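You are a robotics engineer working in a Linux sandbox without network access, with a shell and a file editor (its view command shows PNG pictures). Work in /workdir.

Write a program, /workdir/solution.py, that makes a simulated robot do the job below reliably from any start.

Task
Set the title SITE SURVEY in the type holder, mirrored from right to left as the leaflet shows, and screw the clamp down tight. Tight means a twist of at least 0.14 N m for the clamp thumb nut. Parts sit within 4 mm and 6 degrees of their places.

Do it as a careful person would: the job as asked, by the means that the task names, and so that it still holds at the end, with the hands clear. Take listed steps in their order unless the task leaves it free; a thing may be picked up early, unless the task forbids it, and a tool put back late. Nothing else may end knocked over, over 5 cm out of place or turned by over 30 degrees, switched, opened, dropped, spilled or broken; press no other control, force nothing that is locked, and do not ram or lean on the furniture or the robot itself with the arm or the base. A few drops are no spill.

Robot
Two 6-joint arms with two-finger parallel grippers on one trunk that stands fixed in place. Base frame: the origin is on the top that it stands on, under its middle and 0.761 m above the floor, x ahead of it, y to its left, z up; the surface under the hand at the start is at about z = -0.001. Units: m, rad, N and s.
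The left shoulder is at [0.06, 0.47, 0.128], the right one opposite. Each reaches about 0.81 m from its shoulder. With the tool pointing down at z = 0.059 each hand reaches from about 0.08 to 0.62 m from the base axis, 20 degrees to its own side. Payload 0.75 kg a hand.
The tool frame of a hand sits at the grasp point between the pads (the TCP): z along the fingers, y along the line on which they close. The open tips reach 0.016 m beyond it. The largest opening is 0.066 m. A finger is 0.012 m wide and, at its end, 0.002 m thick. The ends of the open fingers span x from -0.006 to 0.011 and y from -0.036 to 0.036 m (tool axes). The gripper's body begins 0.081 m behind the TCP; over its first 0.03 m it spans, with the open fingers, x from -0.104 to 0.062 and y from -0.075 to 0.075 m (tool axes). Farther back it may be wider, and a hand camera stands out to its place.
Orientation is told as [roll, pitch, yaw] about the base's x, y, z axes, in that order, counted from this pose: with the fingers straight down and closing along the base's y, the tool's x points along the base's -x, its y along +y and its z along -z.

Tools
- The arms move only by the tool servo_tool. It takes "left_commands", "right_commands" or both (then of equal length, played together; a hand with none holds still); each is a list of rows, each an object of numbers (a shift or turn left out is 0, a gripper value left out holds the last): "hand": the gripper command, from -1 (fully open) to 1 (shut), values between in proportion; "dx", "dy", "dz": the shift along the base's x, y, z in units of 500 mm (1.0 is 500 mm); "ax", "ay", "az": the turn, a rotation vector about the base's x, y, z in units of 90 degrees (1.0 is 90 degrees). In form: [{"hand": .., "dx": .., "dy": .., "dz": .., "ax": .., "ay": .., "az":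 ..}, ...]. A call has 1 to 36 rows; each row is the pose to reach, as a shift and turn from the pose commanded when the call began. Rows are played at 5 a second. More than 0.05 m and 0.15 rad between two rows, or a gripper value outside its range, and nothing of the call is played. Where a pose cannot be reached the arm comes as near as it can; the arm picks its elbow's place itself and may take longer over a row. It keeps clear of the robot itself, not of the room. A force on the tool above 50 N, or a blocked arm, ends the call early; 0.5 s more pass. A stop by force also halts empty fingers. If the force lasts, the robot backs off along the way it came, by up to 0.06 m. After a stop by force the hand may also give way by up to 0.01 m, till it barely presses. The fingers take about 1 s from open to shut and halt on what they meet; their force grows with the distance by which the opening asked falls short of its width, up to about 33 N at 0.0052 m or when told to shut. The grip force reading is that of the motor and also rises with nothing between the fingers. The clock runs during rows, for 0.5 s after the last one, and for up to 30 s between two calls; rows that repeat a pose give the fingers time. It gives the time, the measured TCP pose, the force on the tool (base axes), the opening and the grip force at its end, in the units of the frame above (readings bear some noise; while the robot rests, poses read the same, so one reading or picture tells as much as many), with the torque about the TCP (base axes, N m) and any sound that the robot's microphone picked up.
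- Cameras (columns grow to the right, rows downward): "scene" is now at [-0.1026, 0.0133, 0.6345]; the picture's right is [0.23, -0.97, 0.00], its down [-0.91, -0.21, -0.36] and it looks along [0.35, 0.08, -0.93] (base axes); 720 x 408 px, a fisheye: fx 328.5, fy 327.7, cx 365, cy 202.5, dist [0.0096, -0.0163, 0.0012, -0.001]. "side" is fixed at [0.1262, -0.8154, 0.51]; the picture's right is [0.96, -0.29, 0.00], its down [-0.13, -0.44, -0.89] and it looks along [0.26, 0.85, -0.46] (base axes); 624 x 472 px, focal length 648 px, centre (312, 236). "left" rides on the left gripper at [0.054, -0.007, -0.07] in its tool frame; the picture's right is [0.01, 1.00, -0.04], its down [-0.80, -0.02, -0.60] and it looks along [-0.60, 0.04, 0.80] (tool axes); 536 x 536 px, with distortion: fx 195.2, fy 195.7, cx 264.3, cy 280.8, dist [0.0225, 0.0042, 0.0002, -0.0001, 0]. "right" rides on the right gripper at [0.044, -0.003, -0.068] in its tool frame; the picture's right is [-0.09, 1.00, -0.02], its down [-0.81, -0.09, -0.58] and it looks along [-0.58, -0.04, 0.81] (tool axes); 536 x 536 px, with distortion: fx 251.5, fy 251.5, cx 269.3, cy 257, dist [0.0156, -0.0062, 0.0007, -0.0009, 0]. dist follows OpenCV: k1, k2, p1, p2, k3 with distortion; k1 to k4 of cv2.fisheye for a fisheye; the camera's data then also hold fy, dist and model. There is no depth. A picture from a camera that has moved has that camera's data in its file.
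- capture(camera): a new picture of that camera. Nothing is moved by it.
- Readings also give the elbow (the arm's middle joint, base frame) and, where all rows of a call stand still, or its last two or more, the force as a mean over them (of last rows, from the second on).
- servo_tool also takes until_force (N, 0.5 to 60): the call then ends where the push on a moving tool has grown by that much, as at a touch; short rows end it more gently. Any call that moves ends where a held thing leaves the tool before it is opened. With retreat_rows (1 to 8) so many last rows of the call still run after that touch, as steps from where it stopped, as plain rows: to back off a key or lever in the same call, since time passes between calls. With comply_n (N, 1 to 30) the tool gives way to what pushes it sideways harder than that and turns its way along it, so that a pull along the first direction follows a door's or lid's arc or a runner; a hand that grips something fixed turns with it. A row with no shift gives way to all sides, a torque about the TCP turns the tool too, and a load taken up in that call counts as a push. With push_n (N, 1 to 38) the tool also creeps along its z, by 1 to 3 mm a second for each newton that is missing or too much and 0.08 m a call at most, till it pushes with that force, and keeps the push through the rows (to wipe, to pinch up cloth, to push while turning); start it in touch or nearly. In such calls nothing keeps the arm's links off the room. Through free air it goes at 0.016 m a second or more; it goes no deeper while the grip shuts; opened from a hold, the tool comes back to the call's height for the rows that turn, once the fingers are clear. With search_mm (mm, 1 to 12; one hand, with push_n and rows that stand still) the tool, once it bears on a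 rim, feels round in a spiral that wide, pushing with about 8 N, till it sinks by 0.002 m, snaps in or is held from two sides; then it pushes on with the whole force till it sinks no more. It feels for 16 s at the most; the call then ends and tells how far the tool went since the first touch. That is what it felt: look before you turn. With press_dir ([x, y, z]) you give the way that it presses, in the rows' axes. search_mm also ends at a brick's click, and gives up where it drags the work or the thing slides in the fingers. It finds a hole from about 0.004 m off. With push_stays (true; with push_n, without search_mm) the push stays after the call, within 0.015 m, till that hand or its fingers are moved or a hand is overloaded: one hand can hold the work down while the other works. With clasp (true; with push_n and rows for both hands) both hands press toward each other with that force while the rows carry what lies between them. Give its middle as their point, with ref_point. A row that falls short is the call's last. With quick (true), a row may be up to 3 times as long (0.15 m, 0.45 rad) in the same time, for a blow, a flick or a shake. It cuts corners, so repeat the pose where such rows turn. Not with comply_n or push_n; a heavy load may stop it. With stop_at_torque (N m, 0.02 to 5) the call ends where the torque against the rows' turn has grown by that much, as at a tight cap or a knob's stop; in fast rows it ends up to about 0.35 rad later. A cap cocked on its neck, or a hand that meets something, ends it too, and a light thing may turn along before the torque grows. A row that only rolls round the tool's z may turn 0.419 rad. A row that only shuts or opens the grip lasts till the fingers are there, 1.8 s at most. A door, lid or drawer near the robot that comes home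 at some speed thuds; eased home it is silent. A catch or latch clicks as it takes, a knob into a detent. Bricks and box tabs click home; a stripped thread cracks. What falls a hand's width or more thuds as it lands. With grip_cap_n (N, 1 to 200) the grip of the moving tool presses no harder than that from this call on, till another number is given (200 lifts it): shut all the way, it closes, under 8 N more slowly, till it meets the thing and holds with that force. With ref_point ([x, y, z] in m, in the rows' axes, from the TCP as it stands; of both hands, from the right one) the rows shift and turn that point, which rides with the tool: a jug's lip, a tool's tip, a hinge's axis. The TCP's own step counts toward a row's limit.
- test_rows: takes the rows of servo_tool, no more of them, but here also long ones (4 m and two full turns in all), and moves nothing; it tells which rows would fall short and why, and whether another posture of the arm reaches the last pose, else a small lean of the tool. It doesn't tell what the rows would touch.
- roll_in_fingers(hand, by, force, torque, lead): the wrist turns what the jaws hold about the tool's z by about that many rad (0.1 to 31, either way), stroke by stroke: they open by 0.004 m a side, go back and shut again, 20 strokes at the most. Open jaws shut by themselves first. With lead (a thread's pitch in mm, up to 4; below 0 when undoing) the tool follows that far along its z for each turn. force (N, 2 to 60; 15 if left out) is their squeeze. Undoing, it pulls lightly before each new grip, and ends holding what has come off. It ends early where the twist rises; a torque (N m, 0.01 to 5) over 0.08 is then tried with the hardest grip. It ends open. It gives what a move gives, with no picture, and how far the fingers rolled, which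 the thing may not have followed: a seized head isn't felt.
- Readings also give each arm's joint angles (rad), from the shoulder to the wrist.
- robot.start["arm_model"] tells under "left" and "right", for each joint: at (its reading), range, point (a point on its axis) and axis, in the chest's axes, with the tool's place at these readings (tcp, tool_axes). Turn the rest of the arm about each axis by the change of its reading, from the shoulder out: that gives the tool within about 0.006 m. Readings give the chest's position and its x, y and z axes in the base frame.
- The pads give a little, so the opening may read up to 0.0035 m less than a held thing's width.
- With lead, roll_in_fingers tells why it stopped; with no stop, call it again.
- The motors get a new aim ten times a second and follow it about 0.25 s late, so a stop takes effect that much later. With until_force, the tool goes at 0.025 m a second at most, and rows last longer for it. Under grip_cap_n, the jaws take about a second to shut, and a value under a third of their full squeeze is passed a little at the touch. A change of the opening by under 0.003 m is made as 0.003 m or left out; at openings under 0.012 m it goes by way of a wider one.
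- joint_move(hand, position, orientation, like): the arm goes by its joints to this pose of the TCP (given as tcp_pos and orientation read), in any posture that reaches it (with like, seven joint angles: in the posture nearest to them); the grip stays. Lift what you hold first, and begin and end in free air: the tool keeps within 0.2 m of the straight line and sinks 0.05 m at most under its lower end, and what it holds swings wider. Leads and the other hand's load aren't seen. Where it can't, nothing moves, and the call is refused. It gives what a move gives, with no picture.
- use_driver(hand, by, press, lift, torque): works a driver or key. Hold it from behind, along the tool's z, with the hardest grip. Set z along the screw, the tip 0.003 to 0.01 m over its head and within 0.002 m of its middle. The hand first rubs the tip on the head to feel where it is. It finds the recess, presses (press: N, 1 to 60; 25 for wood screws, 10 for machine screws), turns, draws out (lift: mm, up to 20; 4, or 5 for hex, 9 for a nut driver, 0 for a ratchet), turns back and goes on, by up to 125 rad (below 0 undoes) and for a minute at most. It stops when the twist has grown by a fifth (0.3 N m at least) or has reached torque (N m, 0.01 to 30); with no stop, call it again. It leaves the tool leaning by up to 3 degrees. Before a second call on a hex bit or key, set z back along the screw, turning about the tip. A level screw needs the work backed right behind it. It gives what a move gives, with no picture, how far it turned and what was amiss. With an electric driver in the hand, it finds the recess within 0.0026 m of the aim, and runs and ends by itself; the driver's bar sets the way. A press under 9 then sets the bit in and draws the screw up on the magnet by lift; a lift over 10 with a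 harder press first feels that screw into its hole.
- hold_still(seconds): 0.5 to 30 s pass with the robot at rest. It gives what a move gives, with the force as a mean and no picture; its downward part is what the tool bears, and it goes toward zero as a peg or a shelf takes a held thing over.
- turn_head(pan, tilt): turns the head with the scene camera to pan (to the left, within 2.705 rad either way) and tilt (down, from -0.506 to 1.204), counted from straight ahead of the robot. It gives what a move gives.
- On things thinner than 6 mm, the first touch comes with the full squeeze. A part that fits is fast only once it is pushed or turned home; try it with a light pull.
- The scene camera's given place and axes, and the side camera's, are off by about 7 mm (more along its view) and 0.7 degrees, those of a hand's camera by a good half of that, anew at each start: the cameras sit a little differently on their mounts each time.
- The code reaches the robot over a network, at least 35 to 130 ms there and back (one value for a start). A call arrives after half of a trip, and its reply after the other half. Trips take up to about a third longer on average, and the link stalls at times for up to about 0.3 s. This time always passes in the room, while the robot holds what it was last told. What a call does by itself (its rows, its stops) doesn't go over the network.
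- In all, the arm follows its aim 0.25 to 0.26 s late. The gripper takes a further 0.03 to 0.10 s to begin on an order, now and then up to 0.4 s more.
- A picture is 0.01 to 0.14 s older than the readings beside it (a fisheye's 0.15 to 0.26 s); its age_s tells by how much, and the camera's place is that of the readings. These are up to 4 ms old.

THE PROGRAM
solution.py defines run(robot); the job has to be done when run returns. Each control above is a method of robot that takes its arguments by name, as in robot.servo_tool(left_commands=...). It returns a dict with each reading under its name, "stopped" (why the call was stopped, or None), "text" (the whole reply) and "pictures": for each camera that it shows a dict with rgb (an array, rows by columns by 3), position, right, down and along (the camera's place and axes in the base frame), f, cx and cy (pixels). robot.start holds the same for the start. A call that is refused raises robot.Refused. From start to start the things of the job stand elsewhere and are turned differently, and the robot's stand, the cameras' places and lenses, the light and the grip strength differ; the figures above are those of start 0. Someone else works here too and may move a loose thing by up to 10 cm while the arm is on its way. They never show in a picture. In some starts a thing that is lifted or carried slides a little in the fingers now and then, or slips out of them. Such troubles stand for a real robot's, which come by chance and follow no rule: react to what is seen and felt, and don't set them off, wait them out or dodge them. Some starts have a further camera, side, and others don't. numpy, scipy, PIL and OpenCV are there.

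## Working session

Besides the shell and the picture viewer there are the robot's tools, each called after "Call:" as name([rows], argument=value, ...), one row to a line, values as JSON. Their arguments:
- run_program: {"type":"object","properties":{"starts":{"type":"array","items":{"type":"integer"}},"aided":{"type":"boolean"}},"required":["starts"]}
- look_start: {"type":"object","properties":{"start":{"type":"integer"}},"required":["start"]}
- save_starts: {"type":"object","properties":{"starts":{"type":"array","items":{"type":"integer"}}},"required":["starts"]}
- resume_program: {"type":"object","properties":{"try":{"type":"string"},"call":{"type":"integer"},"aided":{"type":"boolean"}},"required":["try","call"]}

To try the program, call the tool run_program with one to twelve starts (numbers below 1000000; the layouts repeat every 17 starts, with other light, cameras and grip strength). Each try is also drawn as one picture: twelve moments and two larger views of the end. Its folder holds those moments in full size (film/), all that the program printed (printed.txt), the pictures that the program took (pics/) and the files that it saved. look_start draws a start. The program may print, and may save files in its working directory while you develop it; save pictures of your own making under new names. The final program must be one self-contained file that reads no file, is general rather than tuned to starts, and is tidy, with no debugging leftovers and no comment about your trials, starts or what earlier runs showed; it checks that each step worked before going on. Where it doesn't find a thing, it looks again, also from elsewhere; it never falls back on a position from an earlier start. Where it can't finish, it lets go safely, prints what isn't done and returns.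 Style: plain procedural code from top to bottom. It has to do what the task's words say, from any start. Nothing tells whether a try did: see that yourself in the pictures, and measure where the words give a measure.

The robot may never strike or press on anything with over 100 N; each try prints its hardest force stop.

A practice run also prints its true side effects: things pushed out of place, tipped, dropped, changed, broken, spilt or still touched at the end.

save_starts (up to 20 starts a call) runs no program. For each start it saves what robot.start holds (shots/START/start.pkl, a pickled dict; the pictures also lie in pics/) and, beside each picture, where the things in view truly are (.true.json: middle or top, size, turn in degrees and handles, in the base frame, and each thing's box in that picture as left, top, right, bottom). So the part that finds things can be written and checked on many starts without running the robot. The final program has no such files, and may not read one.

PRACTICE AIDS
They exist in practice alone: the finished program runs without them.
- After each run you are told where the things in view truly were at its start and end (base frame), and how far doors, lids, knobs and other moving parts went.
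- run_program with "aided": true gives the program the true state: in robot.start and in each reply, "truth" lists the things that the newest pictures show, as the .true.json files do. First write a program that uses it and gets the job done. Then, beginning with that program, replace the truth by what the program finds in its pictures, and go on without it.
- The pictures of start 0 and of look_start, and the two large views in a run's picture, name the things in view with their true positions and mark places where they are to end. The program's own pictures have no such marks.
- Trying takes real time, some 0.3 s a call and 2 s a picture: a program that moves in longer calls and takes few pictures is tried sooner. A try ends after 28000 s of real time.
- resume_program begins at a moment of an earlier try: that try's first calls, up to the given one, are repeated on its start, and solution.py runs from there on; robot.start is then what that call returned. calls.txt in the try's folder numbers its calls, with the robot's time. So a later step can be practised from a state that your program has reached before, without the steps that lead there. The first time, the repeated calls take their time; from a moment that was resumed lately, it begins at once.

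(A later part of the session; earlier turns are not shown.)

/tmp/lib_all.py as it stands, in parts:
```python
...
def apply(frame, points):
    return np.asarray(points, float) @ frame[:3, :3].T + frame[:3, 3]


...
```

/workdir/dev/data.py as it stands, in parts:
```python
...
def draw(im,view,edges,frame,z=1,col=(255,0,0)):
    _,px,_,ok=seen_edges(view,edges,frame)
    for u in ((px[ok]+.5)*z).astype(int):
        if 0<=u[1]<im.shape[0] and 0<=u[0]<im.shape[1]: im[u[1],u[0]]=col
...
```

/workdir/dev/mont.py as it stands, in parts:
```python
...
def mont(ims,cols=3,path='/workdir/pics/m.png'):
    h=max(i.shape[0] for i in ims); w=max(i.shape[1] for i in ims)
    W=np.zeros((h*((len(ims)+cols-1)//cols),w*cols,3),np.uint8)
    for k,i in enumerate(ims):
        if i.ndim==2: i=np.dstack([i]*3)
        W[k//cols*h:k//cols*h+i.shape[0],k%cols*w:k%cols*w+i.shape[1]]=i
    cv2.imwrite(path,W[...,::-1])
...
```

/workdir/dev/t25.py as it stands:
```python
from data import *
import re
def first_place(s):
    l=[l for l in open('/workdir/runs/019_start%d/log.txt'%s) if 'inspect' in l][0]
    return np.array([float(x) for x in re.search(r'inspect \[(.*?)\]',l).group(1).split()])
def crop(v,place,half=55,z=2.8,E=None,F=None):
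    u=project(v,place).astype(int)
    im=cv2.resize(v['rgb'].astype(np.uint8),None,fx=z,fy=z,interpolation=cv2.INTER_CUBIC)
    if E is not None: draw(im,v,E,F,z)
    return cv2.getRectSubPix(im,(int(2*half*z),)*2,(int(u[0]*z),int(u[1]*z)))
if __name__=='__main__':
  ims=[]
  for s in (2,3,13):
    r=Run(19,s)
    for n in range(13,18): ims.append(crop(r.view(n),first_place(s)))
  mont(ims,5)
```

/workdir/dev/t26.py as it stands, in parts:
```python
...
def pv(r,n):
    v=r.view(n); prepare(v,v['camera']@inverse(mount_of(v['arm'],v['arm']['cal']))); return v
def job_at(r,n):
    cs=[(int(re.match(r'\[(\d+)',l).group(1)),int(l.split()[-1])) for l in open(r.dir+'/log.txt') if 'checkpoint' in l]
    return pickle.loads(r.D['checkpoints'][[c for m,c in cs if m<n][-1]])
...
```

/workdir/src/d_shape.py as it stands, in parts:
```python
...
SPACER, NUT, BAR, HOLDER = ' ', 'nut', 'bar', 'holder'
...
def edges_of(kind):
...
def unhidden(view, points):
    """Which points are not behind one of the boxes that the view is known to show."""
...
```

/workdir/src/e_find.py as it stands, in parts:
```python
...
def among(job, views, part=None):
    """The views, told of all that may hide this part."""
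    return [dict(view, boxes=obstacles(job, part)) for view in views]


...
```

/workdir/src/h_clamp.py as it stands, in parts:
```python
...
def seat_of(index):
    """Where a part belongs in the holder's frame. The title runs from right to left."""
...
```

Call:
run_program(starts=[0,2,3,13,22,23,24,25], aided=true)

```text
start 0: the program ran to its end; ended at 844 s after 759 calls; force stops 0; side effects: none; picture: runs/022_start0/film.png
truly, at the start (base frame, m): brass s letter middle [0.383, -0.282, 0.016], turned 154.0 degrees; brass i letter middle [0.362, 0.159, 0.016], turned 36.0 degrees; brass t letter middle [0.437, 0.267, 0.016], turned 73.0 degrees; brass e letter middle [0.226, 0.098, 0.016], turned -64.0 degrees; word spacer middle [0.221, 0.199, 0.014], turned 101.0 degrees; brass s letter middle [0.261, -0.182, 0.016], turned -6.0 degrees; brass u letter middle [0.317, -0.001, 0.016], turned 112.0 degrees; brass r letter middle [0.494, -0.171, 0.016], turned -120.0 degrees; brass v letter middle [0.233, 0.249, 0.016], turned -53.0 degrees; brass e letter middle [0.442, -0.14, 0.016], turned -171.0 degrees; brass y letter middle [0.342, 0.238, 0.016], turned -144.0 degrees; type clamp bar middle [0.269, 0.012, 0.015], turned 91.0 degrees; clamp thumb nut middle [0.271, 0.282, 0.015], turned 47.0 degrees; clamp thumb nut middle [0.458, -0.309, 0.015], turned -178.0 degrees; type holder middle [0.429, 0.025, 0.019], turned -87.0 degrees; type job board middle [0.381, 0.023, 0.005], turned -87.0 degrees
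truly, at the end (base frame, m): brass s letter middle [0.391, 0.013, 0.026], turned -87.0 degrees; brass i letter middle [0.394, -0.039, 0.026], turned -87.0 degrees; brass t letter middle [0.393, -0.027, 0.026], turned -87.0 degrees; brass e letter middle [0.388, 0.077, 0.026], turned -87.0 degrees; word spacer middle [0.392, 0.0, 0.024], turned -87.0 degrees; brass s letter middle [0.394, -0.051, 0.026], turned -87.0 degrees; brass u letter middle [0.39, 0.028, 0.026], turned -87.0 degrees; brass r letter middle [0.389, 0.045, 0.026], turned -87.0 degrees; brass v letter middle [0.389, 0.062, 0.026], turned -87.0 degrees; brass e letter middle [0.392, -0.012, 0.026], turned -87.0 degrees; brass y letter middle [0.387, 0.093, 0.026], turned -87.0 degrees; type clamp bar middle [0.365, 0.022, 0.019], turned -87.0 degrees; clamp thumb nut middle [0.359, 0.072, 0.032], turned 175.0 degrees; clamp thumb nut middle [0.364, -0.03, 0.032], turned 157.0 degrees; appendix page stack edge middle [0.308, 0.522, 0.0], turned to 0.0 degrees (shut 0.0, open 40.0); summary sheet middle [0.356, -0.534, -0.001], its own corners [[0.259, -0.681, -0.001], [0.474, -0.666, -0.001], [0.454, -0.387, -0.001], [0.239, -0.403, -0.001]], 100% lying open
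truly, parts that move: appendix page stack edge turns from 0 (shut) to 40 (open) degrees: 0 at the start, 0 to 0 on the way, 0 at the end; appendix page stack middle turns from 0 (shut) to 40 (open) degrees: -0 at the start, -0 to -0 on the way, -0 at the end
done

start 2: the program ran to its end; ended at 1061 s after 767 calls; force stops 0; side effects: none; picture: runs/022_start2/film.png
truly, at the start (base frame, m): brass s letter middle [0.253, 0.007, 0.01], turned 5.0 degrees; brass i letter middle [0.416, 0.092, 0.01], turned -137.0 degrees; brass t letter middle [0.51, 0.145, 0.01], turned 89.0 degrees; brass e letter middle [0.4, -0.223, 0.01], turned 21.0 degrees; word spacer middle [0.252, 0.115, 0.008], turned -134.0 degrees; brass s letter middle [0.254, -0.161, 0.01], turned 45.0 degrees; brass u letter middle [0.219, -0.071, 0.007], turned 65.0 degrees; brass r letter middle [0.427, -0.353, 0.01], turned -37.0 degrees; brass v letter middle [0.362, 0.263, 0.01], turned 58.0 degrees; brass e letter middle [0.229, -0.219, 0.01], turned 129.0 degrees; brass y letter middle [0.327, 0.253, 0.01], turned -152.0 degrees; type clamp bar middle [0.289, -0.049, 0.008], turned -91.0 degrees; clamp thumb nut middle [0.333, 0.075, 0.008], turned 121.0 degrees; clamp thumb nut middle [0.318, -0.378, 0.008], turned 75.0 degrees; type holder middle [0.439, -0.051, 0.013], turned -91.0 degrees; type job board middle [0.393, -0.05, -0.001], turned -91.0 degrees
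truly, at the end (base frame, m): brass s letter middle [0.403, -0.06, 0.019], turned -91.0 degrees; brass i letter middle [0.402, -0.11, 0.019], turned 89.0 degrees; brass t letter middle [0.402, -0.099, 0.019], turned -91.0 degrees; brass e letter middle [0.404, 0.003, 0.019], turned -91.0 degrees; word spacer middle [0.402, -0.073, 0.017], turned -91.0 degrees; brass s letter middle [0.402, -0.122, 0.019], turned 89.0 degrees; brass u letter middle [0.403, -0.045, 0.019], turned -91.0 degrees; brass r letter middle [0.403, -0.029, 0.019], turned -91.0 degrees; brass v letter middle [0.404, -0.012, 0.019], turned -91.0 degrees; brass e letter middle [0.402, -0.085, 0.019], turned -91.0 degrees; brass y letter middle [0.404, 0.018, 0.019], turned -91.0 degrees; type clamp bar middle [0.378, -0.05, 0.012], turned -91.0 degrees; clamp thumb nut middle [0.415, 0.112, 0.008], turned 117.0 degrees; clamp thumb nut middle [0.318, -0.378, 0.008], turned 75.0 degrees; brass l letter middle [0.346, -0.312, 0.009], turned -91.0 degrees; summary sheet middle [0.33, -0.605, -0.007], its own corners [[0.222, -0.744, -0.007], [0.438, -0.744, -0.006], [0.437, -0.465, -0.007], [0.221, -0.465, -0.007]], 100% lying open
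truly, parts that move: appendix page stack edge turns from 0 (shut) to 40 (open) degrees: 0 at the start, 0 to 0 on the way, 0 at the end; appendix page stack middle turns from 0 (shut) to 40 (open) degrees: -0 at the start, -0 to -0 on the way, -0 at the end
Trying again: the left arm was stopped: stopped in row 10 (left hand): the held thing left the tool; the commanded pose is now the measured one
Trying again: the right arm was stopped: stopped in row 5 (right hand): the held thing left the tool; the commanded pose is now the measured one
Trying again: the part 'bar' did not go onto the stud
Trying again: the part 'bar' was not found
Trying again: the part 'bar' was not found
Trying again: the part 'bar' was not found
Not done: too many steps went wrong 11 0

start 3: the program ran to its end; ended at 1022 s after 850 calls; force stops 0; side effects: none; picture: runs/022_start3/film.png
truly, at the start (base frame, m): brass s letter middle [0.202, -0.015, 0.011], turned -175.0 degrees; brass i letter middle [0.306, 0.242, 0.017], turned -41.0 degrees; brass t letter middle [0.352, 0.156, 0.017], turned -77.0 degrees; brass e letter middle [0.316, 0.18, 0.017], turned -54.0 degrees; word spacer middle [0.503, 0.254, 0.014], turned -131.0 degrees; brass s letter middle [0.476, -0.095, 0.017], turned -5.0 degrees; brass u letter middle [0.269, 0.308, 0.017], turned -174.0 degrees; brass r letter middle [0.19, -0.19, 0.011], turned 95.0 degrees; brass v letter middle [0.433, -0.116, 0.017], turned 176.0 degrees; brass e letter middle [0.47, -0.312, 0.017], turned 6.0 degrees; brass y letter middle [0.208, 0.135, 0.01], turned -72.0 degrees; type clamp bar middle [0.295, 0.043, 0.015], turned 78.0 degrees; clamp thumb nut middle [0.373, 0.355, 0.015], turned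 128.0 degrees; clamp thumb nut middle [0.34, -0.099, 0.015], turned -91.0 degrees; type holder middle [0.439, 0.028, 0.019], turned -93.0 degrees; type job board middle [0.392, 0.03, 0.005], turned -93.0 degrees
truly, at the end (base frame, m): brass s letter middle [0.397, -0.044, 0.026], turned 87.0 degrees; brass i letter middle [0.398, -0.032, 0.026], turned 87.0 degrees; brass t letter middle [0.399, -0.02, 0.026], turned -93.0 degrees; brass e letter middle [0.405, 0.083, 0.026], turned -93.0 degrees; word spacer middle [0.4, 0.006, 0.024], turned 87.0 degrees; brass s letter middle [0.401, 0.019, 0.026], turned 87.0 degrees; brass u letter middle [0.402, 0.035, 0.026], turned -93.0 degrees; brass r letter middle [0.403, 0.051, 0.026], turned -93.0 degrees; brass v letter middle [0.404, 0.068, 0.026], turned -93.0 degrees; brass e letter middle [0.399, -0.005, 0.026], turned -93.0 degrees; brass y letter middle [0.406, 0.098, 0.026], turned -93.0 degrees; type clamp bar middle [0.376, 0.031, 0.019], turned -94.0 degrees; clamp thumb nut middle [0.376, 0.081, 0.032], turned -57.0 degrees; clamp thumb nut middle [0.37, -0.02, 0.032], turned -10.0 degrees; cover letter middle [0.305, -0.521, 0.0], its own corners [[0.189, -0.654, 0.0], [0.405, -0.667, 0.0], [0.421, -0.389, 0.0], [0.206, -0.376, 0.0]], 100% lying open; summary sheet middle [0.304, -0.52, 0.0], its own corners [[0.19, -0.655, 0.0], [0.406, -0.664, 0.0], [0.418, -0.386, 0.0], [0.202, -0.377, -0.001]], 100% lying open
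truly, parts that move: appendix page stack edge turns from 0 (shut) to 40 (open) degrees: 0 at the start, 0 to 0 on the way, 0 at the end; appendix page stack middle turns from 0 (shut) to 40 (open) degrees: -0 at the start, -0 to -0 on the way, -0 at the end
Trying again: the part 'bar' did not go onto the stud
done

start 13: the program ran to its end; ended at 643 s after 396 calls; force stops 0; side effects: none; picture: runs/022_start13/film.png
truly, at the start (base frame, m): brass s letter middle [0.281, -0.222, 0.017], turned 106.0 degrees; brass i letter middle [0.181, 0.251, 0.004], turned 105.0 degrees; brass t letter middle [0.212, 0.078, 0.017], turned -73.0 degrees; brass e letter middle [0.282, -0.151, 0.017], turned 124.0 degrees; word spacer middle [0.456, 0.251, 0.015], turned -160.0 degrees; brass s letter middle [0.454, -0.242, 0.017], turned 14.0 degrees; brass u letter middle [0.361, 0.339, 0.017], turned 157.0 degrees; brass r letter middle [0.265, -0.101, 0.017], turned -129.0 degrees; brass v letter middle [0.382, -0.104, 0.017], turned -4.0 degrees; brass e letter middle [0.322, -0.272, 0.017], turned -33.0 degrees; brass y letter middle [0.345, 0.236, 0.017], turned 119.0 degrees; type clamp bar middle [0.266, 0.027, 0.016], turned 96.0 degrees; clamp thumb nut middle [0.262, 0.144, 0.016], turned -80.0 degrees; clamp thumb nut middle [0.184, -0.125, 0.01], turned 171.0 degrees; type holder middle [0.415, 0.045, 0.02], turned -89.0 degrees; type job board middle [0.367, 0.044, 0.006], turned -89.0 degrees
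truly, at the end (base frame, m): brass s letter middle [0.379, -0.029, 0.027], turned -89.0 degrees; brass i letter middle [0.235, -0.069, 0.01], turned -141.0 degrees; brass t letter middle [0.212, 0.078, 0.017], turned -73.0 degrees; brass e letter middle [0.282, -0.151, 0.017], turned 124.0 degrees; word spacer middle [0.456, 0.251, 0.015], turned -160.0 degrees; brass s letter middle [0.454, -0.242, 0.017], turned 14.0 degrees; brass u letter middle [0.361, 0.339, 0.017], turned 157.0 degrees; brass r letter middle [0.265, -0.101, 0.017], turned -129.0 degrees; brass v letter middle [0.382, -0.104, 0.017], turned -4.0 degrees; brass e letter middle [0.322, -0.272, 0.017], turned -33.0 degrees; brass y letter middle [0.345, 0.236, 0.017], turned 119.0 degrees; type clamp bar middle [0.266, 0.027, 0.016], turned 96.0 degrees; clamp thumb nut middle [0.262, 0.144, 0.016], turned -80.0 degrees; clamp thumb nut middle [0.184, -0.125, 0.01], turned 171.0 degrees; cover letter middle [0.325, -0.513, 0.001], its own corners [[0.22, -0.655, 0.0], [0.436, -0.65, 0.001], [0.43, -0.372, 0.001], [0.214, -0.376, 0.0]], 100% lying open; summary sheet middle [0.324, -0.512, 0.0], its own corners [[0.222, -0.656, 0.0], [0.438, -0.647, 0.0], [0.427, -0.369, 0.0], [0.211, -0.377, 0.0]], 100% lying open
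truly, parts that move: appendix page stack edge turns from 0 (shut) to 40 (open) degrees: 0 at the start, 0 to 0 on the way, 0 at the end
Trying again: the part 'I' is no longer where it was
Trying again: the part 'I' is no longer where it was
Trying again: the part 'I' is no longer where it was
Trying again: the part 'I' is no longer where it was
Trying again: the part 'I' is no longer where it was
Trying again: the part 'I' is no longer where it was
Not done: too many steps went wrong 1 0

start 22: the program ran to its end; ended at 778 s after 598 calls; force stops 0; side effects: none; picture: runs/022_start22/film.png
truly, at the start (base frame, m): brass s letter middle [0.315, -0.219, 0.01], turned 152.0 degrees; brass i letter middle [0.344, 0.031, 0.01], turned 10.0 degrees; brass t letter middle [0.288, 0.175, 0.01], turned -162.0 degrees; brass e letter middle [0.467, 0.115, 0.01], turned -50.0 degrees; word spacer middle [0.213, 0.222, 0.002], turned 180.0 degrees; brass s letter middle [0.503, -0.269, 0.01], turned -39.0 degrees; brass u letter middle [0.378, 0.298, 0.01], turned 3.0 degrees; brass r letter middle [0.275, -0.268, 0.01], turned -65.0 degrees; brass v letter middle [0.49, 0.182, 0.01], turned -93.0 degrees; brass e letter middle [0.271, 0.127, 0.01], turned -32.0 degrees; brass y letter middle [0.329, 0.271, 0.01], turned 124.0 degrees; type clamp bar middle [0.292, 0.0, 0.009], turned 83.0 degrees; clamp thumb nut middle [0.424, 0.327, 0.009], turned -15.0 degrees; clamp thumb nut middle [0.248, 0.021, 0.009], turned -173.0 degrees; type holder middle [0.441, 0.0, 0.013], turned -92.0 degrees; type job board middle [0.393, 0.001, -0.001], turned -92.0 degrees
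truly, at the end (base frame, m): brass s letter middle [0.401, -0.073, 0.02], turned 88.0 degrees; brass i letter middle [0.402, -0.062, 0.02], turned 88.0 degrees; brass t letter middle [0.402, -0.049, 0.02], turned -92.0 degrees; brass e letter middle [0.406, 0.055, 0.02], turned -92.0 degrees; word spacer middle [0.403, -0.023, 0.018], turned 88.0 degrees; brass s letter middle [0.403, -0.01, 0.02], turned 88.0 degrees; brass u letter middle [0.404, 0.006, 0.02], turned -92.0 degrees; brass r letter middle [0.405, 0.022, 0.02], turned -92.0 degrees; brass v letter middle [0.405, 0.039, 0.02], turned -92.0 degrees; brass e letter middle [0.403, -0.035, 0.02], turned -92.0 degrees; brass y letter middle [0.406, 0.07, 0.02], turned -92.0 degrees; type clamp bar middle [0.378, 0.0, 0.013], turned -92.0 degrees; clamp thumb nut middle [0.424, 0.327, 0.009], turned -15.0 degrees; clamp thumb nut middle [0.248, 0.02, 0.009], turned -173.0 degrees; appendix page stack edge middle [0.402, 0.51, -0.005], turned to 0.0 degrees (shut 0.0, open 40.0); summary sheet middle [0.321, -0.552, -0.007], its own corners [[0.212, -0.69, -0.007], [0.428, -0.693, -0.006], [0.431, -0.414, -0.007], [0.215, -0.411, -0.007]], 100% lying open
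truly, parts that move: appendix page stack edge turns from 0 (shut) to 40 (open) degrees: 0 at the start, 0 to 0 on the way, 0 at the end
Trying again: the right arm was stopped: stopped in row 7 (right hand): the held thing left the tool; the commanded pose is now the measured one
Trying again: the part 'R' is no longer where it was
Trying again: the part 'bar' did not go onto the stud
Trying again: the left camera does not show its fingertips
Trying again: the left camera does not show its fingertips
Trying again: the left camera does not show its fingertips
Not done: too many steps went wrong 11 0

start 23: the program ran to its end; ended at 1193 s after 762 calls; force stops 0; side effects: none; picture: runs/022_start23/film.png
truly, at the start (base frame, m): brass s letter middle [0.316, -0.001, 0.007], turned -123.0 degrees; brass i letter middle [0.419, 0.333, 0.007], turned -57.0 degrees; brass t letter middle [0.399, 0.445, 0.007], turned -118.0 degrees; brass e letter middle [0.309, -0.161, 0.007], turned 53.0 degrees; word spacer middle [0.185, 0.31, -0.001], turned -120.0 degrees; brass s letter middle [0.253, 0.024, 0.007], turned -134.0 degrees; brass u letter middle [0.217, 0.423, 0.007], turned -57.0 degrees; brass r letter middle [0.406, -0.198, 0.007], turned -47.0 degrees; brass v letter middle [0.285, 0.229, 0.007], turned -67.0 degrees; brass e letter middle [0.409, 0.012, 0.007], turned 9.0 degrees; brass y letter middle [0.346, 0.468, 0.007], turned 62.0 degrees; type clamp bar middle [0.268, 0.128, 0.006], turned -95.0 degrees; clamp thumb nut middle [0.321, 0.396, 0.006], turned -104.0 degrees; clamp thumb nut middle [0.186, 0.216, 0.0], turned -59.0 degrees; brass l letter middle [0.353, -0.134, 0.007], turned -86.0 degrees; type holder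 middle [0.425, 0.138, 0.01], turned -86.0 degrees
truly, at the end (base frame, m): brass s letter middle [0.389, 0.125, 0.017], turned -86.0 degrees; brass i letter middle [0.393, 0.074, 0.017], turned -86.0 degrees; brass t letter middle [0.392, 0.086, 0.017], turned -86.0 degrees; brass e letter middle [0.385, 0.188, 0.017], turned -86.0 degrees; word spacer middle [0.39, 0.112, 0.015], turned 94.0 degrees; brass s letter middle [0.394, 0.062, 0.017], turned -86.0 degrees; brass u letter middle [0.388, 0.14, 0.017], turned -86.0 degrees; brass r letter middle [0.387, 0.156, 0.017], turned -86.0 degrees; brass v letter middle [0.386, 0.173, 0.017], turned -86.0 degrees; brass e letter middle [0.391, 0.1, 0.017], turned -86.0 degrees; brass y letter middle [0.384, 0.204, 0.017], turned -86.0 degrees; type clamp bar middle [0.364, 0.131, 0.028], turned -87.0 degrees; clamp thumb nut middle [0.321, 0.395, 0.006], turned -104.0 degrees; clamp thumb nut middle [0.186, 0.216, 0.0], turned -59.0 degrees; cover letter middle [0.362, -0.424, -0.009], its own corners [[0.264, -0.57, -0.009], [0.48, -0.555, -0.009], [0.46, -0.277, -0.009], [0.245, -0.292, -0.01]], 100% lying open; summary sheet middle [0.361, -0.423, -0.01], its own corners [[0.266, -0.571, -0.01], [0.481, -0.552, -0.009], [0.457, -0.274, -0.01], [0.242, -0.293, -0.01]], 100% lying open
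truly, parts that move: appendix page stack edge turns from 0 (shut) to 40 (open) degrees: 0 at the start, 0 to 0 on the way, 0 at the end; appendix page stack middle turns from 0 (shut) to 40 (open) degrees: -0 at the start, -0 to -0 on the way, -0 at the end; old report front cover spine turns from 0 (shut) to 90 (open) degrees: 92.1 at the start, 92.1 to 92.1 on the way, 92.1 at the end; old report foot locking tab slides from 0 (shut) to 36 (open) mm: 36 at the start, 36 to 36 on the way, 36 at the end; old report foot prong turns from 0 (shut) to 90 (open) degrees: 90 at the start, 90 to 90 on the way, 90 at the end; old report foot prong shank turns from 0 (shut) to 80 (open) degrees: 0 at the start, 0 to 0 on the way, 0 at the end
Trying again: the part 'U' is no longer where it was
Trying again: the part 'bar' was not found
Trying again: the part 'bar' did not go onto the stud
Trying again: the part 'bar' was not found
Trying again: the part 'bar' was not found
Trying again: the left camera does not show its fingertips
Not done: too many steps went wrong 11 0

start 24: the program ran to its end; ended at 1113 s after 924 calls; force stops 0; side effects: none; picture: runs/022_start24/film.png
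truly, at the start (base frame, m): brass s letter middle [0.272, -0.048, 0.014], turned 114.0 degrees; brass i letter middle [0.179, 0.015, 0.009], turned 43.0 degrees; brass t letter middle [0.338, 0.37, 0.014], turned -26.0 degrees; brass e letter middle [0.441, -0.216, 0.014], turned 17.0 degrees; word spacer middle [0.455, 0.269, 0.012], turned -156.0 degrees; brass s letter middle [0.449, -0.139, 0.014], turned 4.0 degrees; brass u letter middle [0.332, -0.112, 0.014], turned 9.0 degrees; brass r letter middle [0.335, -0.261, 0.014], turned -175.0 degrees; brass v letter middle [0.276, 0.361, 0.014], turned -101.0 degrees; brass e letter middle [0.17, -0.095, 0.009], turned 90.0 degrees; brass y letter middle [0.374, 0.312, 0.014], turned 24.0 degrees; type clamp bar middle [0.242, 0.056, 0.013], turned -104.0 degrees; clamp thumb nut middle [0.215, 0.187, 0.013], turned 172.0 degrees; clamp thumb nut middle [0.155, 0.153, 0.007], turned -126.0 degrees; brass l letter middle [0.325, -0.204, 0.015], turned -86.0 degrees; type holder middle [0.396, 0.061, 0.017], turned -86.0 degrees
truly, at the end (base frame, m): brass s letter middle [0.365, -0.012, 0.024], turned -86.0 degrees; brass i letter middle [0.364, -0.001, 0.024], turned 94.0 degrees; brass t letter middle [0.364, 0.011, 0.024], turned -86.0 degrees; brass e letter middle [0.357, 0.111, 0.024], turned -86.0 degrees; word spacer middle [0.362, 0.036, 0.022], turned 94.0 degrees; brass s letter middle [0.361, 0.048, 0.024], turned 94.0 degrees; brass u letter middle [0.36, 0.063, 0.024], turned -86.0 degrees; brass r letter middle [0.359, 0.079, 0.024], turned -86.0 degrees; brass v letter middle [0.358, 0.096, 0.024], turned -86.0 degrees; brass e letter middle [0.363, 0.025, 0.024], turned -86.0 degrees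; brass y letter middle [0.356, 0.125, 0.024], turned -86.0 degrees; type clamp bar middle [0.336, 0.057, 0.017], turned -86.0 degrees; clamp thumb nut middle [0.33, 0.105, 0.03], turned 170.0 degrees; clamp thumb nut middle [0.336, 0.007, 0.03], turned -40.0 degrees; cover letter middle [0.332, -0.5, -0.001], its own corners [[0.234, -0.647, -0.002], [0.449, -0.633, -0.001], [0.431, -0.354, -0.001], [0.216, -0.368, -0.002]], 100% lying open; summary sheet middle [0.331, -0.499, -0.002], its own corners [[0.235, -0.647, -0.002], [0.45, -0.63, -0.002], [0.427, -0.351, -0.002], [0.212, -0.369, -0.002]], 100% lying open
truly, parts that move: appendix page stack edge turns from 0 (shut) to 40 (open) degrees: 0 at the start, 0 to 0 on the way, 0 at the end
Trying again: the part 'bar' did not go onto the stud
Trying again: the nut is not seen on its stud
done

start 25: the program ran to its end; ended at 1004 s after 902 calls; force stops 0; side effects: none; picture: runs/022_start25/film.png
truly, at the start (base frame, m): brass s letter middle [0.456, -0.245, 0.013], turned -40.0 degrees; brass i letter middle [0.206, -0.058, 0.013], turned 168.0 degrees; brass t letter middle [0.217, -0.025, 0.013], turned 78.0 degrees; brass e letter middle [0.263, 0.149, 0.013], turned -102.0 degrees; word spacer middle [0.168, 0.121, 0.005], turned 119.0 degrees; brass s letter middle [0.249, -0.221, 0.013], turned -57.0 degrees; brass u letter middle [0.383, 0.296, 0.013], turned 108.0 degrees; brass r letter middle [0.408, -0.285, 0.013], turned -78.0 degrees; brass v letter middle [0.203, 0.262, 0.013], turned -99.0 degrees; brass e letter middle [0.388, -0.354, 0.013], turned 90.0 degrees; brass y letter middle [0.336, -0.14, 0.013], turned -142.0 degrees; type clamp bar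 middle [0.257, -0.015, 0.011], turned -87.0 degrees; clamp thumb nut middle [0.212, -0.179, 0.011], turned 149.0 degrees; clamp thumb nut middle [0.335, -0.308, 0.011], turned 108.0 degrees; type holder middle [0.404, -0.014, 0.016], turned -88.0 degrees; type job board middle [0.358, -0.016, 0.002], turned -88.0 degrees
truly, at the end (base frame, m): brass s letter middle [0.368, -0.026, 0.022], turned -88.0 degrees; brass i letter middle [0.369, -0.076, 0.022], turned 92.0 degrees; brass t letter middle [0.369, -0.064, 0.022], turned -88.0 degrees; brass e letter middle [0.366, 0.038, 0.022], turned -88.0 degrees; word spacer middle [0.368, -0.038, 0.02], turned -88.0 degrees; brass s letter middle [0.369, -0.087, 0.022], turned 92.0 degrees; brass u letter middle [0.367, -0.011, 0.022], turned -88.0 degrees; brass r letter middle [0.367, 0.005, 0.022], turned -88.0 degrees; brass v letter middle [0.366, 0.021, 0.022], turned -88.0 degrees; brass e letter middle [0.368, -0.05, 0.022], turned -88.0 degrees; brass y letter middle [0.365, 0.053, 0.022], turned -88.0 degrees; type clamp bar middle [0.342, -0.017, 0.015], turned -88.0 degrees; clamp thumb nut middle [0.341, -0.066, 0.028], turned -42.0 degrees; clamp thumb nut middle [0.338, 0.032, 0.028], turned 140.0 degrees; appendix page stack edge middle [0.314, 0.474, -0.002], turned to 0.0 degrees (shut 0.0, open 40.0); appendix page stack middle middle [0.32, 0.525, -0.002], turned to -0.0 degrees (shut 0.0, open 40.0)
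truly, parts that move: appendix page stack edge turns from 0 (shut) to 40 (open) degrees: 0 at the start, 0 to 0 on the way, 0 at the end; appendix page stack middle turns from 0 (shut) to 40 (open) degrees: -0 at the start, -0 to -0 on the way, -0 at the end
Trying again: the part 'bar' did not go onto the stud
Trying again: the nut is not seen on its stud
done
```

```bash
cd /workdir; for s in 25; do W=150 ./lg 22 $s | sed -n "/MOVE 'bar'/,/MISHAP\|SET 'bar'/p" | head -42; done
```

```text
[93 394] MOVE 'bar' right cost 0.487 lean [0 0.] j3 [1.39 1.11] opening 46.1 [-106.89 4.53 10.25] to [-15.42 -0.25 37.]
[94 397] relocate 'bar' 0.922 [0 0.1 0 0 0 -0.]
[95 398] relocate 'bar' 0.891 [-0.1 -0.1 0 0 0 -0.]
[95 405] gripped 29.193 30.1 33.5 [1 0.8 0.4 0.3 -0.6 0.1]
[96 405] seat 0.911 [0.2 -0.3 -0.6 0.8 0 0.1] moved [1.2 1 -0.1 0.1 0 0.]
[97 407] hold 0.784 [0 0 0.2 0 0 -0.] at [-15.5 0 51.8 -0.1 0 0.3] gap 27.6 TRUE type clamp bar [0.7 0.4 0.1] yaw 0 tilt 0
[98 408] hold 0.806 [0 -0.1 0.1 0 0 0.] at [-15.1 0.7 39.6 0.1 -0.1 0.1] gap 27.6 TRUE type clamp bar [0.3 -0.3 -0.5] yaw 0 tilt 0
[98 408] refit 0.915 [0.3 -0.2 0 0 0 -0.]
[98 412] lower [0.2 1.4 0.6 0.4 -0.3 0.3] [-0.6, -0.4, 3.1]
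[98 413] lower [0.2 1.2 0.1 0.2 -0.3 0.] [-3.0, -5.3, 3.8]
[98 414] lower [0.5 1 -0.3 0.2 -0.3 0.] [-4.1, -5.9, 5.3]
[98 415] lower [0.5 1 -0.3 0.2 -0.3 0.] [-3.5, -5.2, 4.4]
[98 415] lower [0.5 1 -0.3 0.2 -0.3 0.] [-3.6, -5.7, 4.6]
[98 416] lower [0.5 1 -0.3 0.2 -0.3 0.] [-4.1, -5.6, 4.8]
[99 416] hold 0.845 [0 0 -0.1 0.1 -0.2 -0.] at [-14.6 0.8 32.7 0 -0.2 -0.] gap 27.6 TRUE type clamp bar [-0.1 0.7 0.1] yaw 0 tilt 1
[100 417] hold 0.797 [0 0 0 0 0 0.] at [-17.1 -0.7 33.8 -0.3 0.4 -0.] gap 27.6 TRUE type clamp bar [0.2 0.1 1.1] yaw 0 tilt 0
[100 417] refit 0.934 [0.3 -0.2 0 0 0 -0.1]
[100 422] lower [1 1.1 2.1 0.3 -0.4 0.] [0.2, 0.9, 1.7]
[100 422] lower [0.2 0.8 -0.1 0.1 -0.2 0.] [-4.7, -6.6, 2.5]
[100 423] lower [0.3 0.8 -0.1 0.3 -0.3 -0.] [5.6, 10.4, 3.4]
[100 424] lower [0.4 0.9 -0.1 0.3 -0.4 -0.] [-2.1, -1.5, 5.1]
[100 424] lower [0.4 0.9 -0.1 0.3 -0.4 0.1] [-0.3, -1.1, 4.6]
[100 425] lower [0.5 0.9 -0.1 0.3 -0.4 0.1] [-1.5, -0.6, 4.7]
[101 425] hold 0.82 [0 0 0 0 0 -0.] at [-14.7 0.4 32.6 0.2 -0.4 -0.] gap 27.6 TRUE type clamp bar [-0.1 0 0.2] yaw 0 tilt 1
[102 426] hold 0.799 [0 0 0 0 0 0.] at [-15 0.4 39.3 -0.1 -0.1 -0.1] gap 27.6 TRUE type clamp bar [0.2 0 -0.2] yaw 0 tilt 1
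[102 426] refit 0.922 [0.3 -0.2 0 0 0 -0.1]
[102 428] lower [0.3 -0.3 -0.1 0 -0.3 -0.2] [4.5, 7.2, 1.9]
[102 428] lower [0.3 0.2 -0.2 0 -0.4 0.] [-3.6, -6.2, 2.5]
[102 429] lower [0.3 0.2 -0.2 0 -0.4 0.] [-2.6, -4.7, 2.9]
[102 430] lower [0.2 0.6 0 0.2 -0.4 -0.] [-2.7, -3.1, 3.3]
[102 431] lower [0.2 0.6 0 0.2 -0.4 -0.] [-4.8, -5.9, 2.4]
[102 432] lower [0.2 0.6 0 0.2 -0.4 -0.] [-4.1, -6.6, 4.3]
[103 432] hold 0.835 [0 0 -0.1 0 0 -0.] at [-14.6 -0.1 32.7 0.1 -0.4 -0.1] gap 27.6 TRUE type clamp bar [-0.2 0.5 0.1] yaw 0 tilt 1
[104 432] hold 0.804 [-0.2 0 -0.2 -0.1 0.4 0.1] at [-16.6 -2.4 35.8 0.1 0.2 -0.1] gap 27.6 TRUE type clamp bar [0.7 0.7 1.2] yaw 0 tilt 0
[104 432] refit 0.93 [0.3 -0.2 0 0 0 -0.1]
[104 434] lower [1.1 1.3 1.6 0.7 -0.4 -0.] [-0.2, -0.8, 2.9]
[104 435] lower [0.6 0.9 1 0.6 -0.2 -0.] [-2.4, -3.5, 3.3]
[104 436] lower [0.6 1 1 0.6 -0.2 -0.] [-3.7, -6.0, 2.3]
[104 436] lower [0.8 1.1 1 0.6 -0.3 -0.] [2.4, 4.1, 6.4]
[104 437] lower [0.9 1.1 1 0.6 -0.3 -0.] [0.2, -0.4, 5.9]
[104 438] lower [0.9 1.1 1 0.6 -0.3 -0.] [0.2, -0.5, 5.4]
[105 438] hold 0.813 [0.1 0 0.1 0 -0.5 -0.1] at [-13.4 0.5 33.8 0.2 -0.3 -0.] gap 27.6 TRUE type clamp bar [0.7 -0.1 0.1] yaw 0 tilt 1
```

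```bash
cd /workdir; for s in 0 2 3 22 23 24 25; do echo "== $s"; W=150 ./lg 22 $s | sed -n "/MOVE 'bar'/,/SET 'bar' 0.[5-9]/p" | awk '/ lower /{l=$0} / seat /{print $1,$2,"seat",$5,$6,$7} / hold /{if(l){split(l,a," "); printf "  low %s %s %s %s f%s | true %s\n",a[4],a[5],a[6],a[9],a[12], substr($0,index($0,"TRUE")+20,18)}; l=""} /SET|MISHAP/{print substr($0,1,100)}' | head -14; done; cd dev; python3 - <<'E'
from t26 import *
r=Run(22,25); ims=[]
for n in (99,103,105):
    v=pv(r,n)
    for y in (-52,52): ims.append(crop(v,np.array([-18.5,y,33]),24,5.5))
mont(ims,6)
E
```

```text
== 0
[97 412] seat [0.9 -0.1 1
  low [0.6 -0.2 -1.5 -0.] f4.2] | true [-0.4 -0.5 -0.8] y
  low [0.2 -0.3 -1.7 -0.1] f7.6] | true [0 -0.5 -0.5] yaw 
[104 448] SET 'bar' 0.484 [0 0.2 0.5 0 0 -0.3] False TRUE type clamp bar [0.2 -0.1 0.3] yaw 0 tilt 0
[107 455] seat [-0.2 -0.1 0
  low [0.2 0.5 -5.1 -0.1] f2.5] | true  [-0.7 -1.1 0.1] y
[112 475] SET 'nut' 0.971 [0 0.1 6.8 0 0 0.] False TRUE clamp thumb nut [-0.5 -1 -0.7] yaw -39 tilt 
[125 654] seat [-1.5 -0.1 0.2
  low [-0.2 -0.1 -4.7 -0.1] f5.6] | true  [-0.4 -0.4 0.1] y
[130 677] SET 'nut' 0.973 [0.1 0.1 6.8 0 0 -0.] False TRUE clamp thumb nut [-0.3 -0.3 -0.8] yaw -55 
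== 2
[181 821] seat [-0.8 0 -0.4
  low [0.5 0.9 0.3 -0.] f4.8] | true [-0.8 -0.9 -0.5] y
  low [1.5 0.7 1.1 -0.] f4.5] | true [-0.6 -1 -0.3] yaw
  low [0.7 0.8 0.3 0.] f3.8] | true [0.1 -0.9 -0.5] ya
  low [0.7 0.7 0.1 -0.1] f4.8] | true [-0.7 -0.2 -0.4] y
[190 861] MISHAP the part 'bar' did not go onto the stud
[211 929] SET 'bar' 0.338 [0 0.2 4.4 0 0 0.] False TRUE type clamp bar [-0.3 -0.2 -4.2] yaw 0 tilt 0
[211 929] MISHAP the part 'bar' was not found
[229 991] SET 'bar' 0.347 [0 0.1 4.5 -0.1 0 0.] False TRUE type clamp bar [-0.3 -0.2 -4.3] yaw 0 til
[229 991] MISHAP the part 'bar' was not found
[247 1054] SET 'bar' 0.334 [-0.1 0 0.6 -0.1 0 0.] False TRUE type clamp bar [-0.2 -0.1 -0.4] yaw 0 t
[247 1054] MISHAP the part 'bar' was not found
== 3
[107 507] seat [1.1 0.3 0
  low [-0.1 0.3 -0.5 0.] f3.3] | true [-0.2 -0.1 0.1] ya
  low [0.6 -1.3 -0.2 0.1] f2.8] | true [0.2 0.5 0.] yaw 0
  low [0.1 -0.8 0.1 -0.1] f3.4] | true [-0.2 0.1 -0.3] ya
  low [-0.7 -0.3 -0.8 0.] f6.1] | true [-0.7 1 -1.1] yaw 
[116 545] MISHAP the part 'bar' did not go onto the stud
[137 613] SET 'bar' 0.523 [-0.1 0.1 0.6 0 0 -0.3] False TRUE type clamp bar [0.1 0.6 0.3] yaw -1 til
== 22
[165 670] seat [-1 -0.2 -0.8
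  low [0.6 -2.2 0.1 -0.] f2.7] | true [-0.2 0.1 -0.5] ya
  low [0.8 -0.6 -0.1 0.] f3.5] | true [0.7 0.1 -0.3] yaw
  low [0.4 -0.7 0 0.1] f5.6] | true [0.6 -0.2 -0.2] ya
  low [0.7 -0.3 -0.4 0.] f4.5] | true [-0.1 0 -0.2] yaw 
[174 704] MISHAP the part 'bar' did not go onto the stud
[185 733] MISHAP the left camera does not show its fingertips
[193 752] MISHAP the left camera does not show its fingertips
[201 772] MISHAP the left camera does not show its fingertips
== 23
[191 873] seat [-1.5 0 0
  low [0.3 -0.5 -0.8 -0.] f5.0] | true [0.4 0.2 -0.4] yaw
  low [-0.5 0.3 -1.7 -0.1] f4.9] | true [0.1 -0.1 -0.2] ya
  low [0.5 -0.4 -1 -0.1] f2.6] | true [-0.4 0.2 -0.4] ya
  low [0.2 -0.5 -1.1 -0.2] f3.2] | true [0.5 -0.8 -0.2] ya
[200 912] MISHAP the part 'bar' did not go onto the stud
[221 987] SET 'bar' 0.762 [0.1 -2 19.6 -0.1 0.1 -0.5] False TRUE type clamp bar [0.5 -0.6 0.] yaw -1
== 24
[102 478] seat [-0.5 0.1 0.5
  low [0.5 -0.5 -1.1 0.1] f6.2] | true [0 -0.1 0.8] yaw 0
  low [0.1 -0.3 -1.1 -0.] f6.0] | true [0.6 -0.3 0.9] yaw
  low [0.1 -0.3 -1 0.] f3.3] | true [0.6 0 0.7] yaw 0 
  low [0.1 -0.4 -1.1 -0.] f5.4] | true [0.3 -0.1 0.4] yaw
[111 517] MISHAP the part 'bar' did not go onto the stud
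[132 588] SET 'bar' 0.478 [0 0.1 0.6 0 0 -0.3] False TRUE type clamp bar [0.4 -0.7 0.8] yaw 0 tilt 0
[135 602] seat [-0.9 0.2 0.9
  low [0 0.7 -4.5 0.] f1.3] | true  [0.8 -0.6 0.3] ya
[140 631] SET 'nut' 0.98 [0 0.1 6.9 0 0 -0.] False TRUE clamp thumb nut [0.7 -0.5 0.6] yaw 31 tilt 0
[153 820] seat [-0.7 0.2 0.5
  low [0.3 0.1 -5 0.] f1.7] | true  [-0.1 -0.2 0.6] y
[158 845] SET 'nut' 0.98 [0.1 -0.1 7.1 0 0 0.] False TRUE clamp thumb nut [0.2 -0.3 0.4] yaw 186 til
[168 1025] MISHAP the nut is not seen on its stud
== 25
[96 405] seat [0.2 -0.3 -0.6
  low [0.5 1 -0.3 0.] f4.8] | true [-0.1 0.7 0.1] yaw
  low [0.5 0.9 -0.1 0.1] f4.7] | true [-0.1 0 0.2] yaw 0
  low [0.2 0.6 0 -0.] f4.3] | true [-0.2 0.5 0.1] yaw
  low [0.9 1.1 1 -0.] f5.4] | true [0.7 -0.1 0.1] yaw
[105 438] MISHAP the part 'bar' did not go onto the stud
[126 505] SET 'bar' 0.505 [-0.4 0.2 0.6 0 0 0.] False TRUE type clamp bar [0 0.6 -0.2] yaw 0 tilt 0
```

View /workdir/pics/m.png

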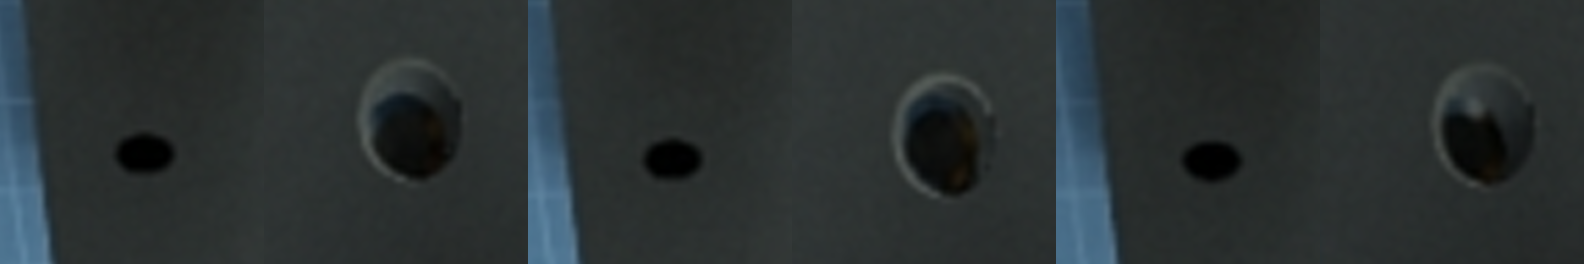

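```bash
cd /workdir/dev; cat > t30.py <<'E'
from t26 import *
ims=[]
for s,n in ((2,211),(24,132)):
    r=Run(22,s); job=job_at(r,n); job['parts']=[]; F=job['holder']@seat_of(11)
    for v in among(job,[pv(r,m) for m in (n-1,n)]):
        E=edges_of(BAR); im=cv2.resize(v['rgb'].astype(np.uint8),None,fx=2,fy=2,interpolation=cv2.INTER_CUBIC); draw(im,v,E[unhidden(v,apply(F,E[:,:3]))],F,2)
        ims.append(im[100:760,380:700])
mont(ims,4)
E
python3 t30.py
```

```text
(no output)
```

View /workdir/pics/m.png

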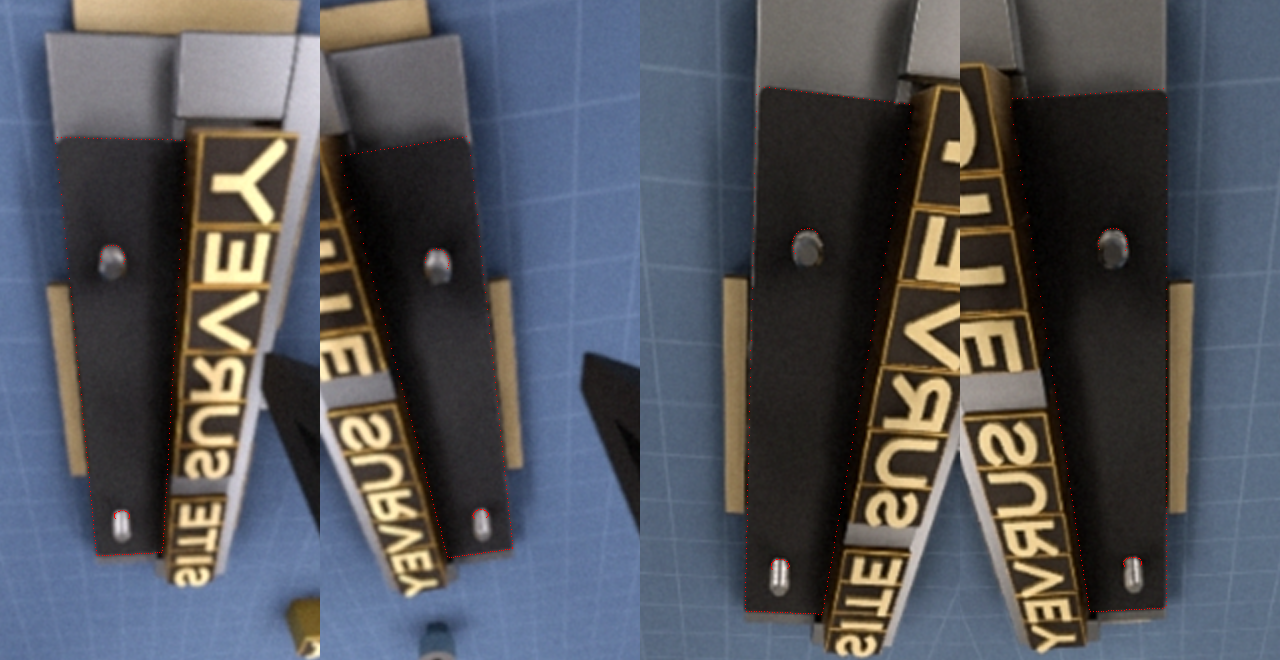

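```bash
cd /workdir; for s in 22 23; do grep -a '\] tips' runs/022_start$s/log.txt | awk '{printf "%s%s ", (NR%4==1? $1"]":""), $4}'; echo; done; W=110 ./lg 22 23 '\] bar'; W=170 ./lg 22 13 | grep -av 'checkpoint\|stock\|holder\|\] bar' | sed -n "/inspect/p; /MOVE 'I'/,/MISHAP/p" | head -28; for s in 24 25; do W=60 ./lg 22 $s '\] nut' | awk '{printf "%s:%s/%s ", $1,$4,$5}'; echo; done
```

```text
[8]0.976 0.977 0.974 0.977 [16]0.97 0.97 0.97 0.971 [78]0.962 0.944 0.957 0.959 [86]0.928 0.91 0.885 0.857 [107]0.953 0.951 0.952 0.94 [115]0.83 0.79 0.786 0.768 [185]0.73 0.729 0.734 0.731 [193]0.725 0.694 0.739 0.723 [201]0.725 0.725 0.734 0.726 
[8]0.93 0.952 0.94 0.937 [16]0.967 0.959 0.969 0.878 [92]0.879 0.881 0.862 0.869 [100]0.969 0.968 0.971 0.952 [155]0.841 0.845 0.836 0.817 [163]0.959 0.952 0.916 0.879 [211]0.81 0.797 0.804 0.766 [219]0.935 0.924 0.93 0.886 [254]0.747 0.767 0.739 0.733 [262]0.915 0.909 0.924 0.893 [272]0.733 0.746 0.742 0.738 
[16 45] bar [0.75, 0.51, 0.75, 0.51] [-113.6 0.4 10.1 -0.1 0 -9.4] 0.076
[100 421] bar [0.0, 0.0, 0.0, 0.0] [-120 -6 4 0 0 -16.] 0.0
[163 722] bar [0.78, 0.57, 0.78, 0.57] [-113.9 0.5 11 0.8 -0.1 -9.1] 0.766
[219 968] bar [0.25, 0.27, 0.37, 0.39] [-16.2 -24.5 4.7 0 -0.1 -180.] 0.057
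[262 1143] bar [0.33, 0.36, 0.38, 0.34] [-18.7 -24.7 5.9 -1.6 -0.2 -0.2] 1.64
[21 70] inspect [-184 214 6.] 0.938 ('I', array([-185.5, 214.9, -1.8, -80.6, -46.9, 45.3]), 'TRUE i [3.4 4.9 -0.1] yaw 194 tilt 90')
[28 118] MOVE 'I' left cost 0.505 lean [1.12 0.] j3 [2.4 0.87] opening 32.0 [-185.48 214.91 -1.79] to [-140 -110 4.5]
[29 125] relocate 'I' 0.788 [0.3 -0.3 0 0 0 0.4]
[30 127] relocate 'I' 0.544 [1.4 -0.9 0 0 0 0.3]
[30 130] gripped 20.361 21.0 14.4 [-0.6 0.6 -0.4 0.1 -0.2 -0.]
[31 130] seat 0.493 [-1 0.1 -0.8 0.1 0 -0.2] moved [0.2 -0.3 0 0 -0.1 0.1]
[32 136] hold 0.481 [0 0 0 0 -0.1 0.] at [-138.8 -110.5 59.5 -41.8 100.7 -100.8] gap 19.8 TRUE i [3.1 -4 -0.6] yaw -58 tilt 90
[33 138] hold 0.638 [0.1 0 0.1 0 -0.1 -0.] at [-138.9 -109.5 13.8 -41.7 100.7 -100.8] gap 19.8 TRUE i [3.2 -3.8 0.4] yaw -59 tilt 90
[33 139] down [1.4 -0.4 -0.5 0 -0.1 0.1]
[33 139] down [1.4 -0.4 -0.5 0 -0.1 0.1]
[33 139] down [1.4 -0.4 -0.5 0 -0.1 0.1]
[34 142] relocate 'I' 0.881 [1.6 -1.8 0 0 0 -0.4]
[34 142] MOVE 'I' right cost 3.263 lean [45 45.] j3 [1.85 1.88] opening 37.0 [-137.02 -112.1 4.5] to [-140 -110 11.6]
[35 158] relocate 'I' 0.658 [-1.4 1.5 0 0 0 0.2]
[36 160] relocate 'I' 0.0 [2 -2 0 0 0 -4.6]
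[36 160] MISHAP the part 'I' is no longer where it was
[59 235] inspect [-138 -110 12.] 0.93 ('I', array([-137.2, -111.7, 4.4, -41 , 101.4, -100.6]), 'TRUE i [-0.8 0.9 -0.3] yaw -52 tilt 90')
[59 235] MOVE 'I' right cost 3.278 lean [45.26 45.] j3 [1.85 1.88] opening 37.0 [-137.15 -111.72 4.41] to [-140 -110 11.6]
[60 243] relocate 'I' 0.6 [-1.3 1.3 0 0 0 0.3]
[61 244] relocate 'I' 0.0 [2 2 0 0 0 4.6]
[61 244] MISHAP the part 'I' is no longer where it was
[84 321] inspect [-138 -110 12.] 0.938 ('I', array([-137.2, -111.7, 4.4, -41.2, 101 , -100.9]), 'TRUE i [-0.7 0.9 -0.3] yaw -52 tilt 90')
[89 355] inspect [-158 40 12.] 0.0 ('T', array([-156.7, 37.9, 11.6, 0 , 0 , 15.6]), 'TRUE t [-0.7 -2.4 -0.4] yaw 16 tilt 0')
[89 355] MOVE 'I' right cost 3.261 lean [44.97 45.] j3 [1.85 1.88] opening 37.0 [-137.21 -111.75 4.39] to [-140 -110 11.6]
[90 371] relocate 'I' 0.63 [-1.3 1.2 0 0 0 0.7]
[91 372] relocate 'I' 0.0 [2 0 0 0 0 -4.6]
[91 372] MISHAP the part 'I' is no longer where it was
[114 449] inspect [-138 -110 12.] 0.942 ('I', array([-137.1, -111.8, 4.3, -41.1, 100.4, -101.2]), 'TRUE i [-0.7 1 -0.3] yaw -52 tilt 90')
[141:33.553/0.912 [142:33.537/0.818 [143:33.259/0.849 [144:32.522/0.872 [145:31.531/0.842 [146:30.57/0.812 [147:29.704/0.855 [148:29.196/0.835 [149:28.601/0.866 [150:28.587/0.874 [159:34.531/0.916 [160:34.525/0.866 [161:33.637/0.837 [162:32.867/0.851 [163:32.084/0.886 [164:31.192/0.866 [165:30.43/0.851 [166:29.408/0.845 [167:28.605/0.835 [168:28.151/0.289 [187:27.986/0.939 [188:28.005/0.824 [189:28.037/0.972 
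[135:34.268/0.897 [136:34.268/0.852 [137:33.372/0.811 [138:32.508/0.856 [139:31.696/0.789 [140:30.897/0.797 [141:30.094/0.786 [142:29.223/0.783 [143:28.242/0.799 [144:39.566/0.237 [163:27.856/0.934 [164:27.654/0.833 [165:27.651/0.935 [174:34.995/0.965 [175:34.9/0.949 [176:34.114/0.95 [177:33.342/0.95 [178:32.506/0.948 [179:31.765/0.935 [180:31.01/0.947 [181:30.138/0.952 [182:29.303/0.952 [183:28.471/0.941 [184:28.522/0.979 
```

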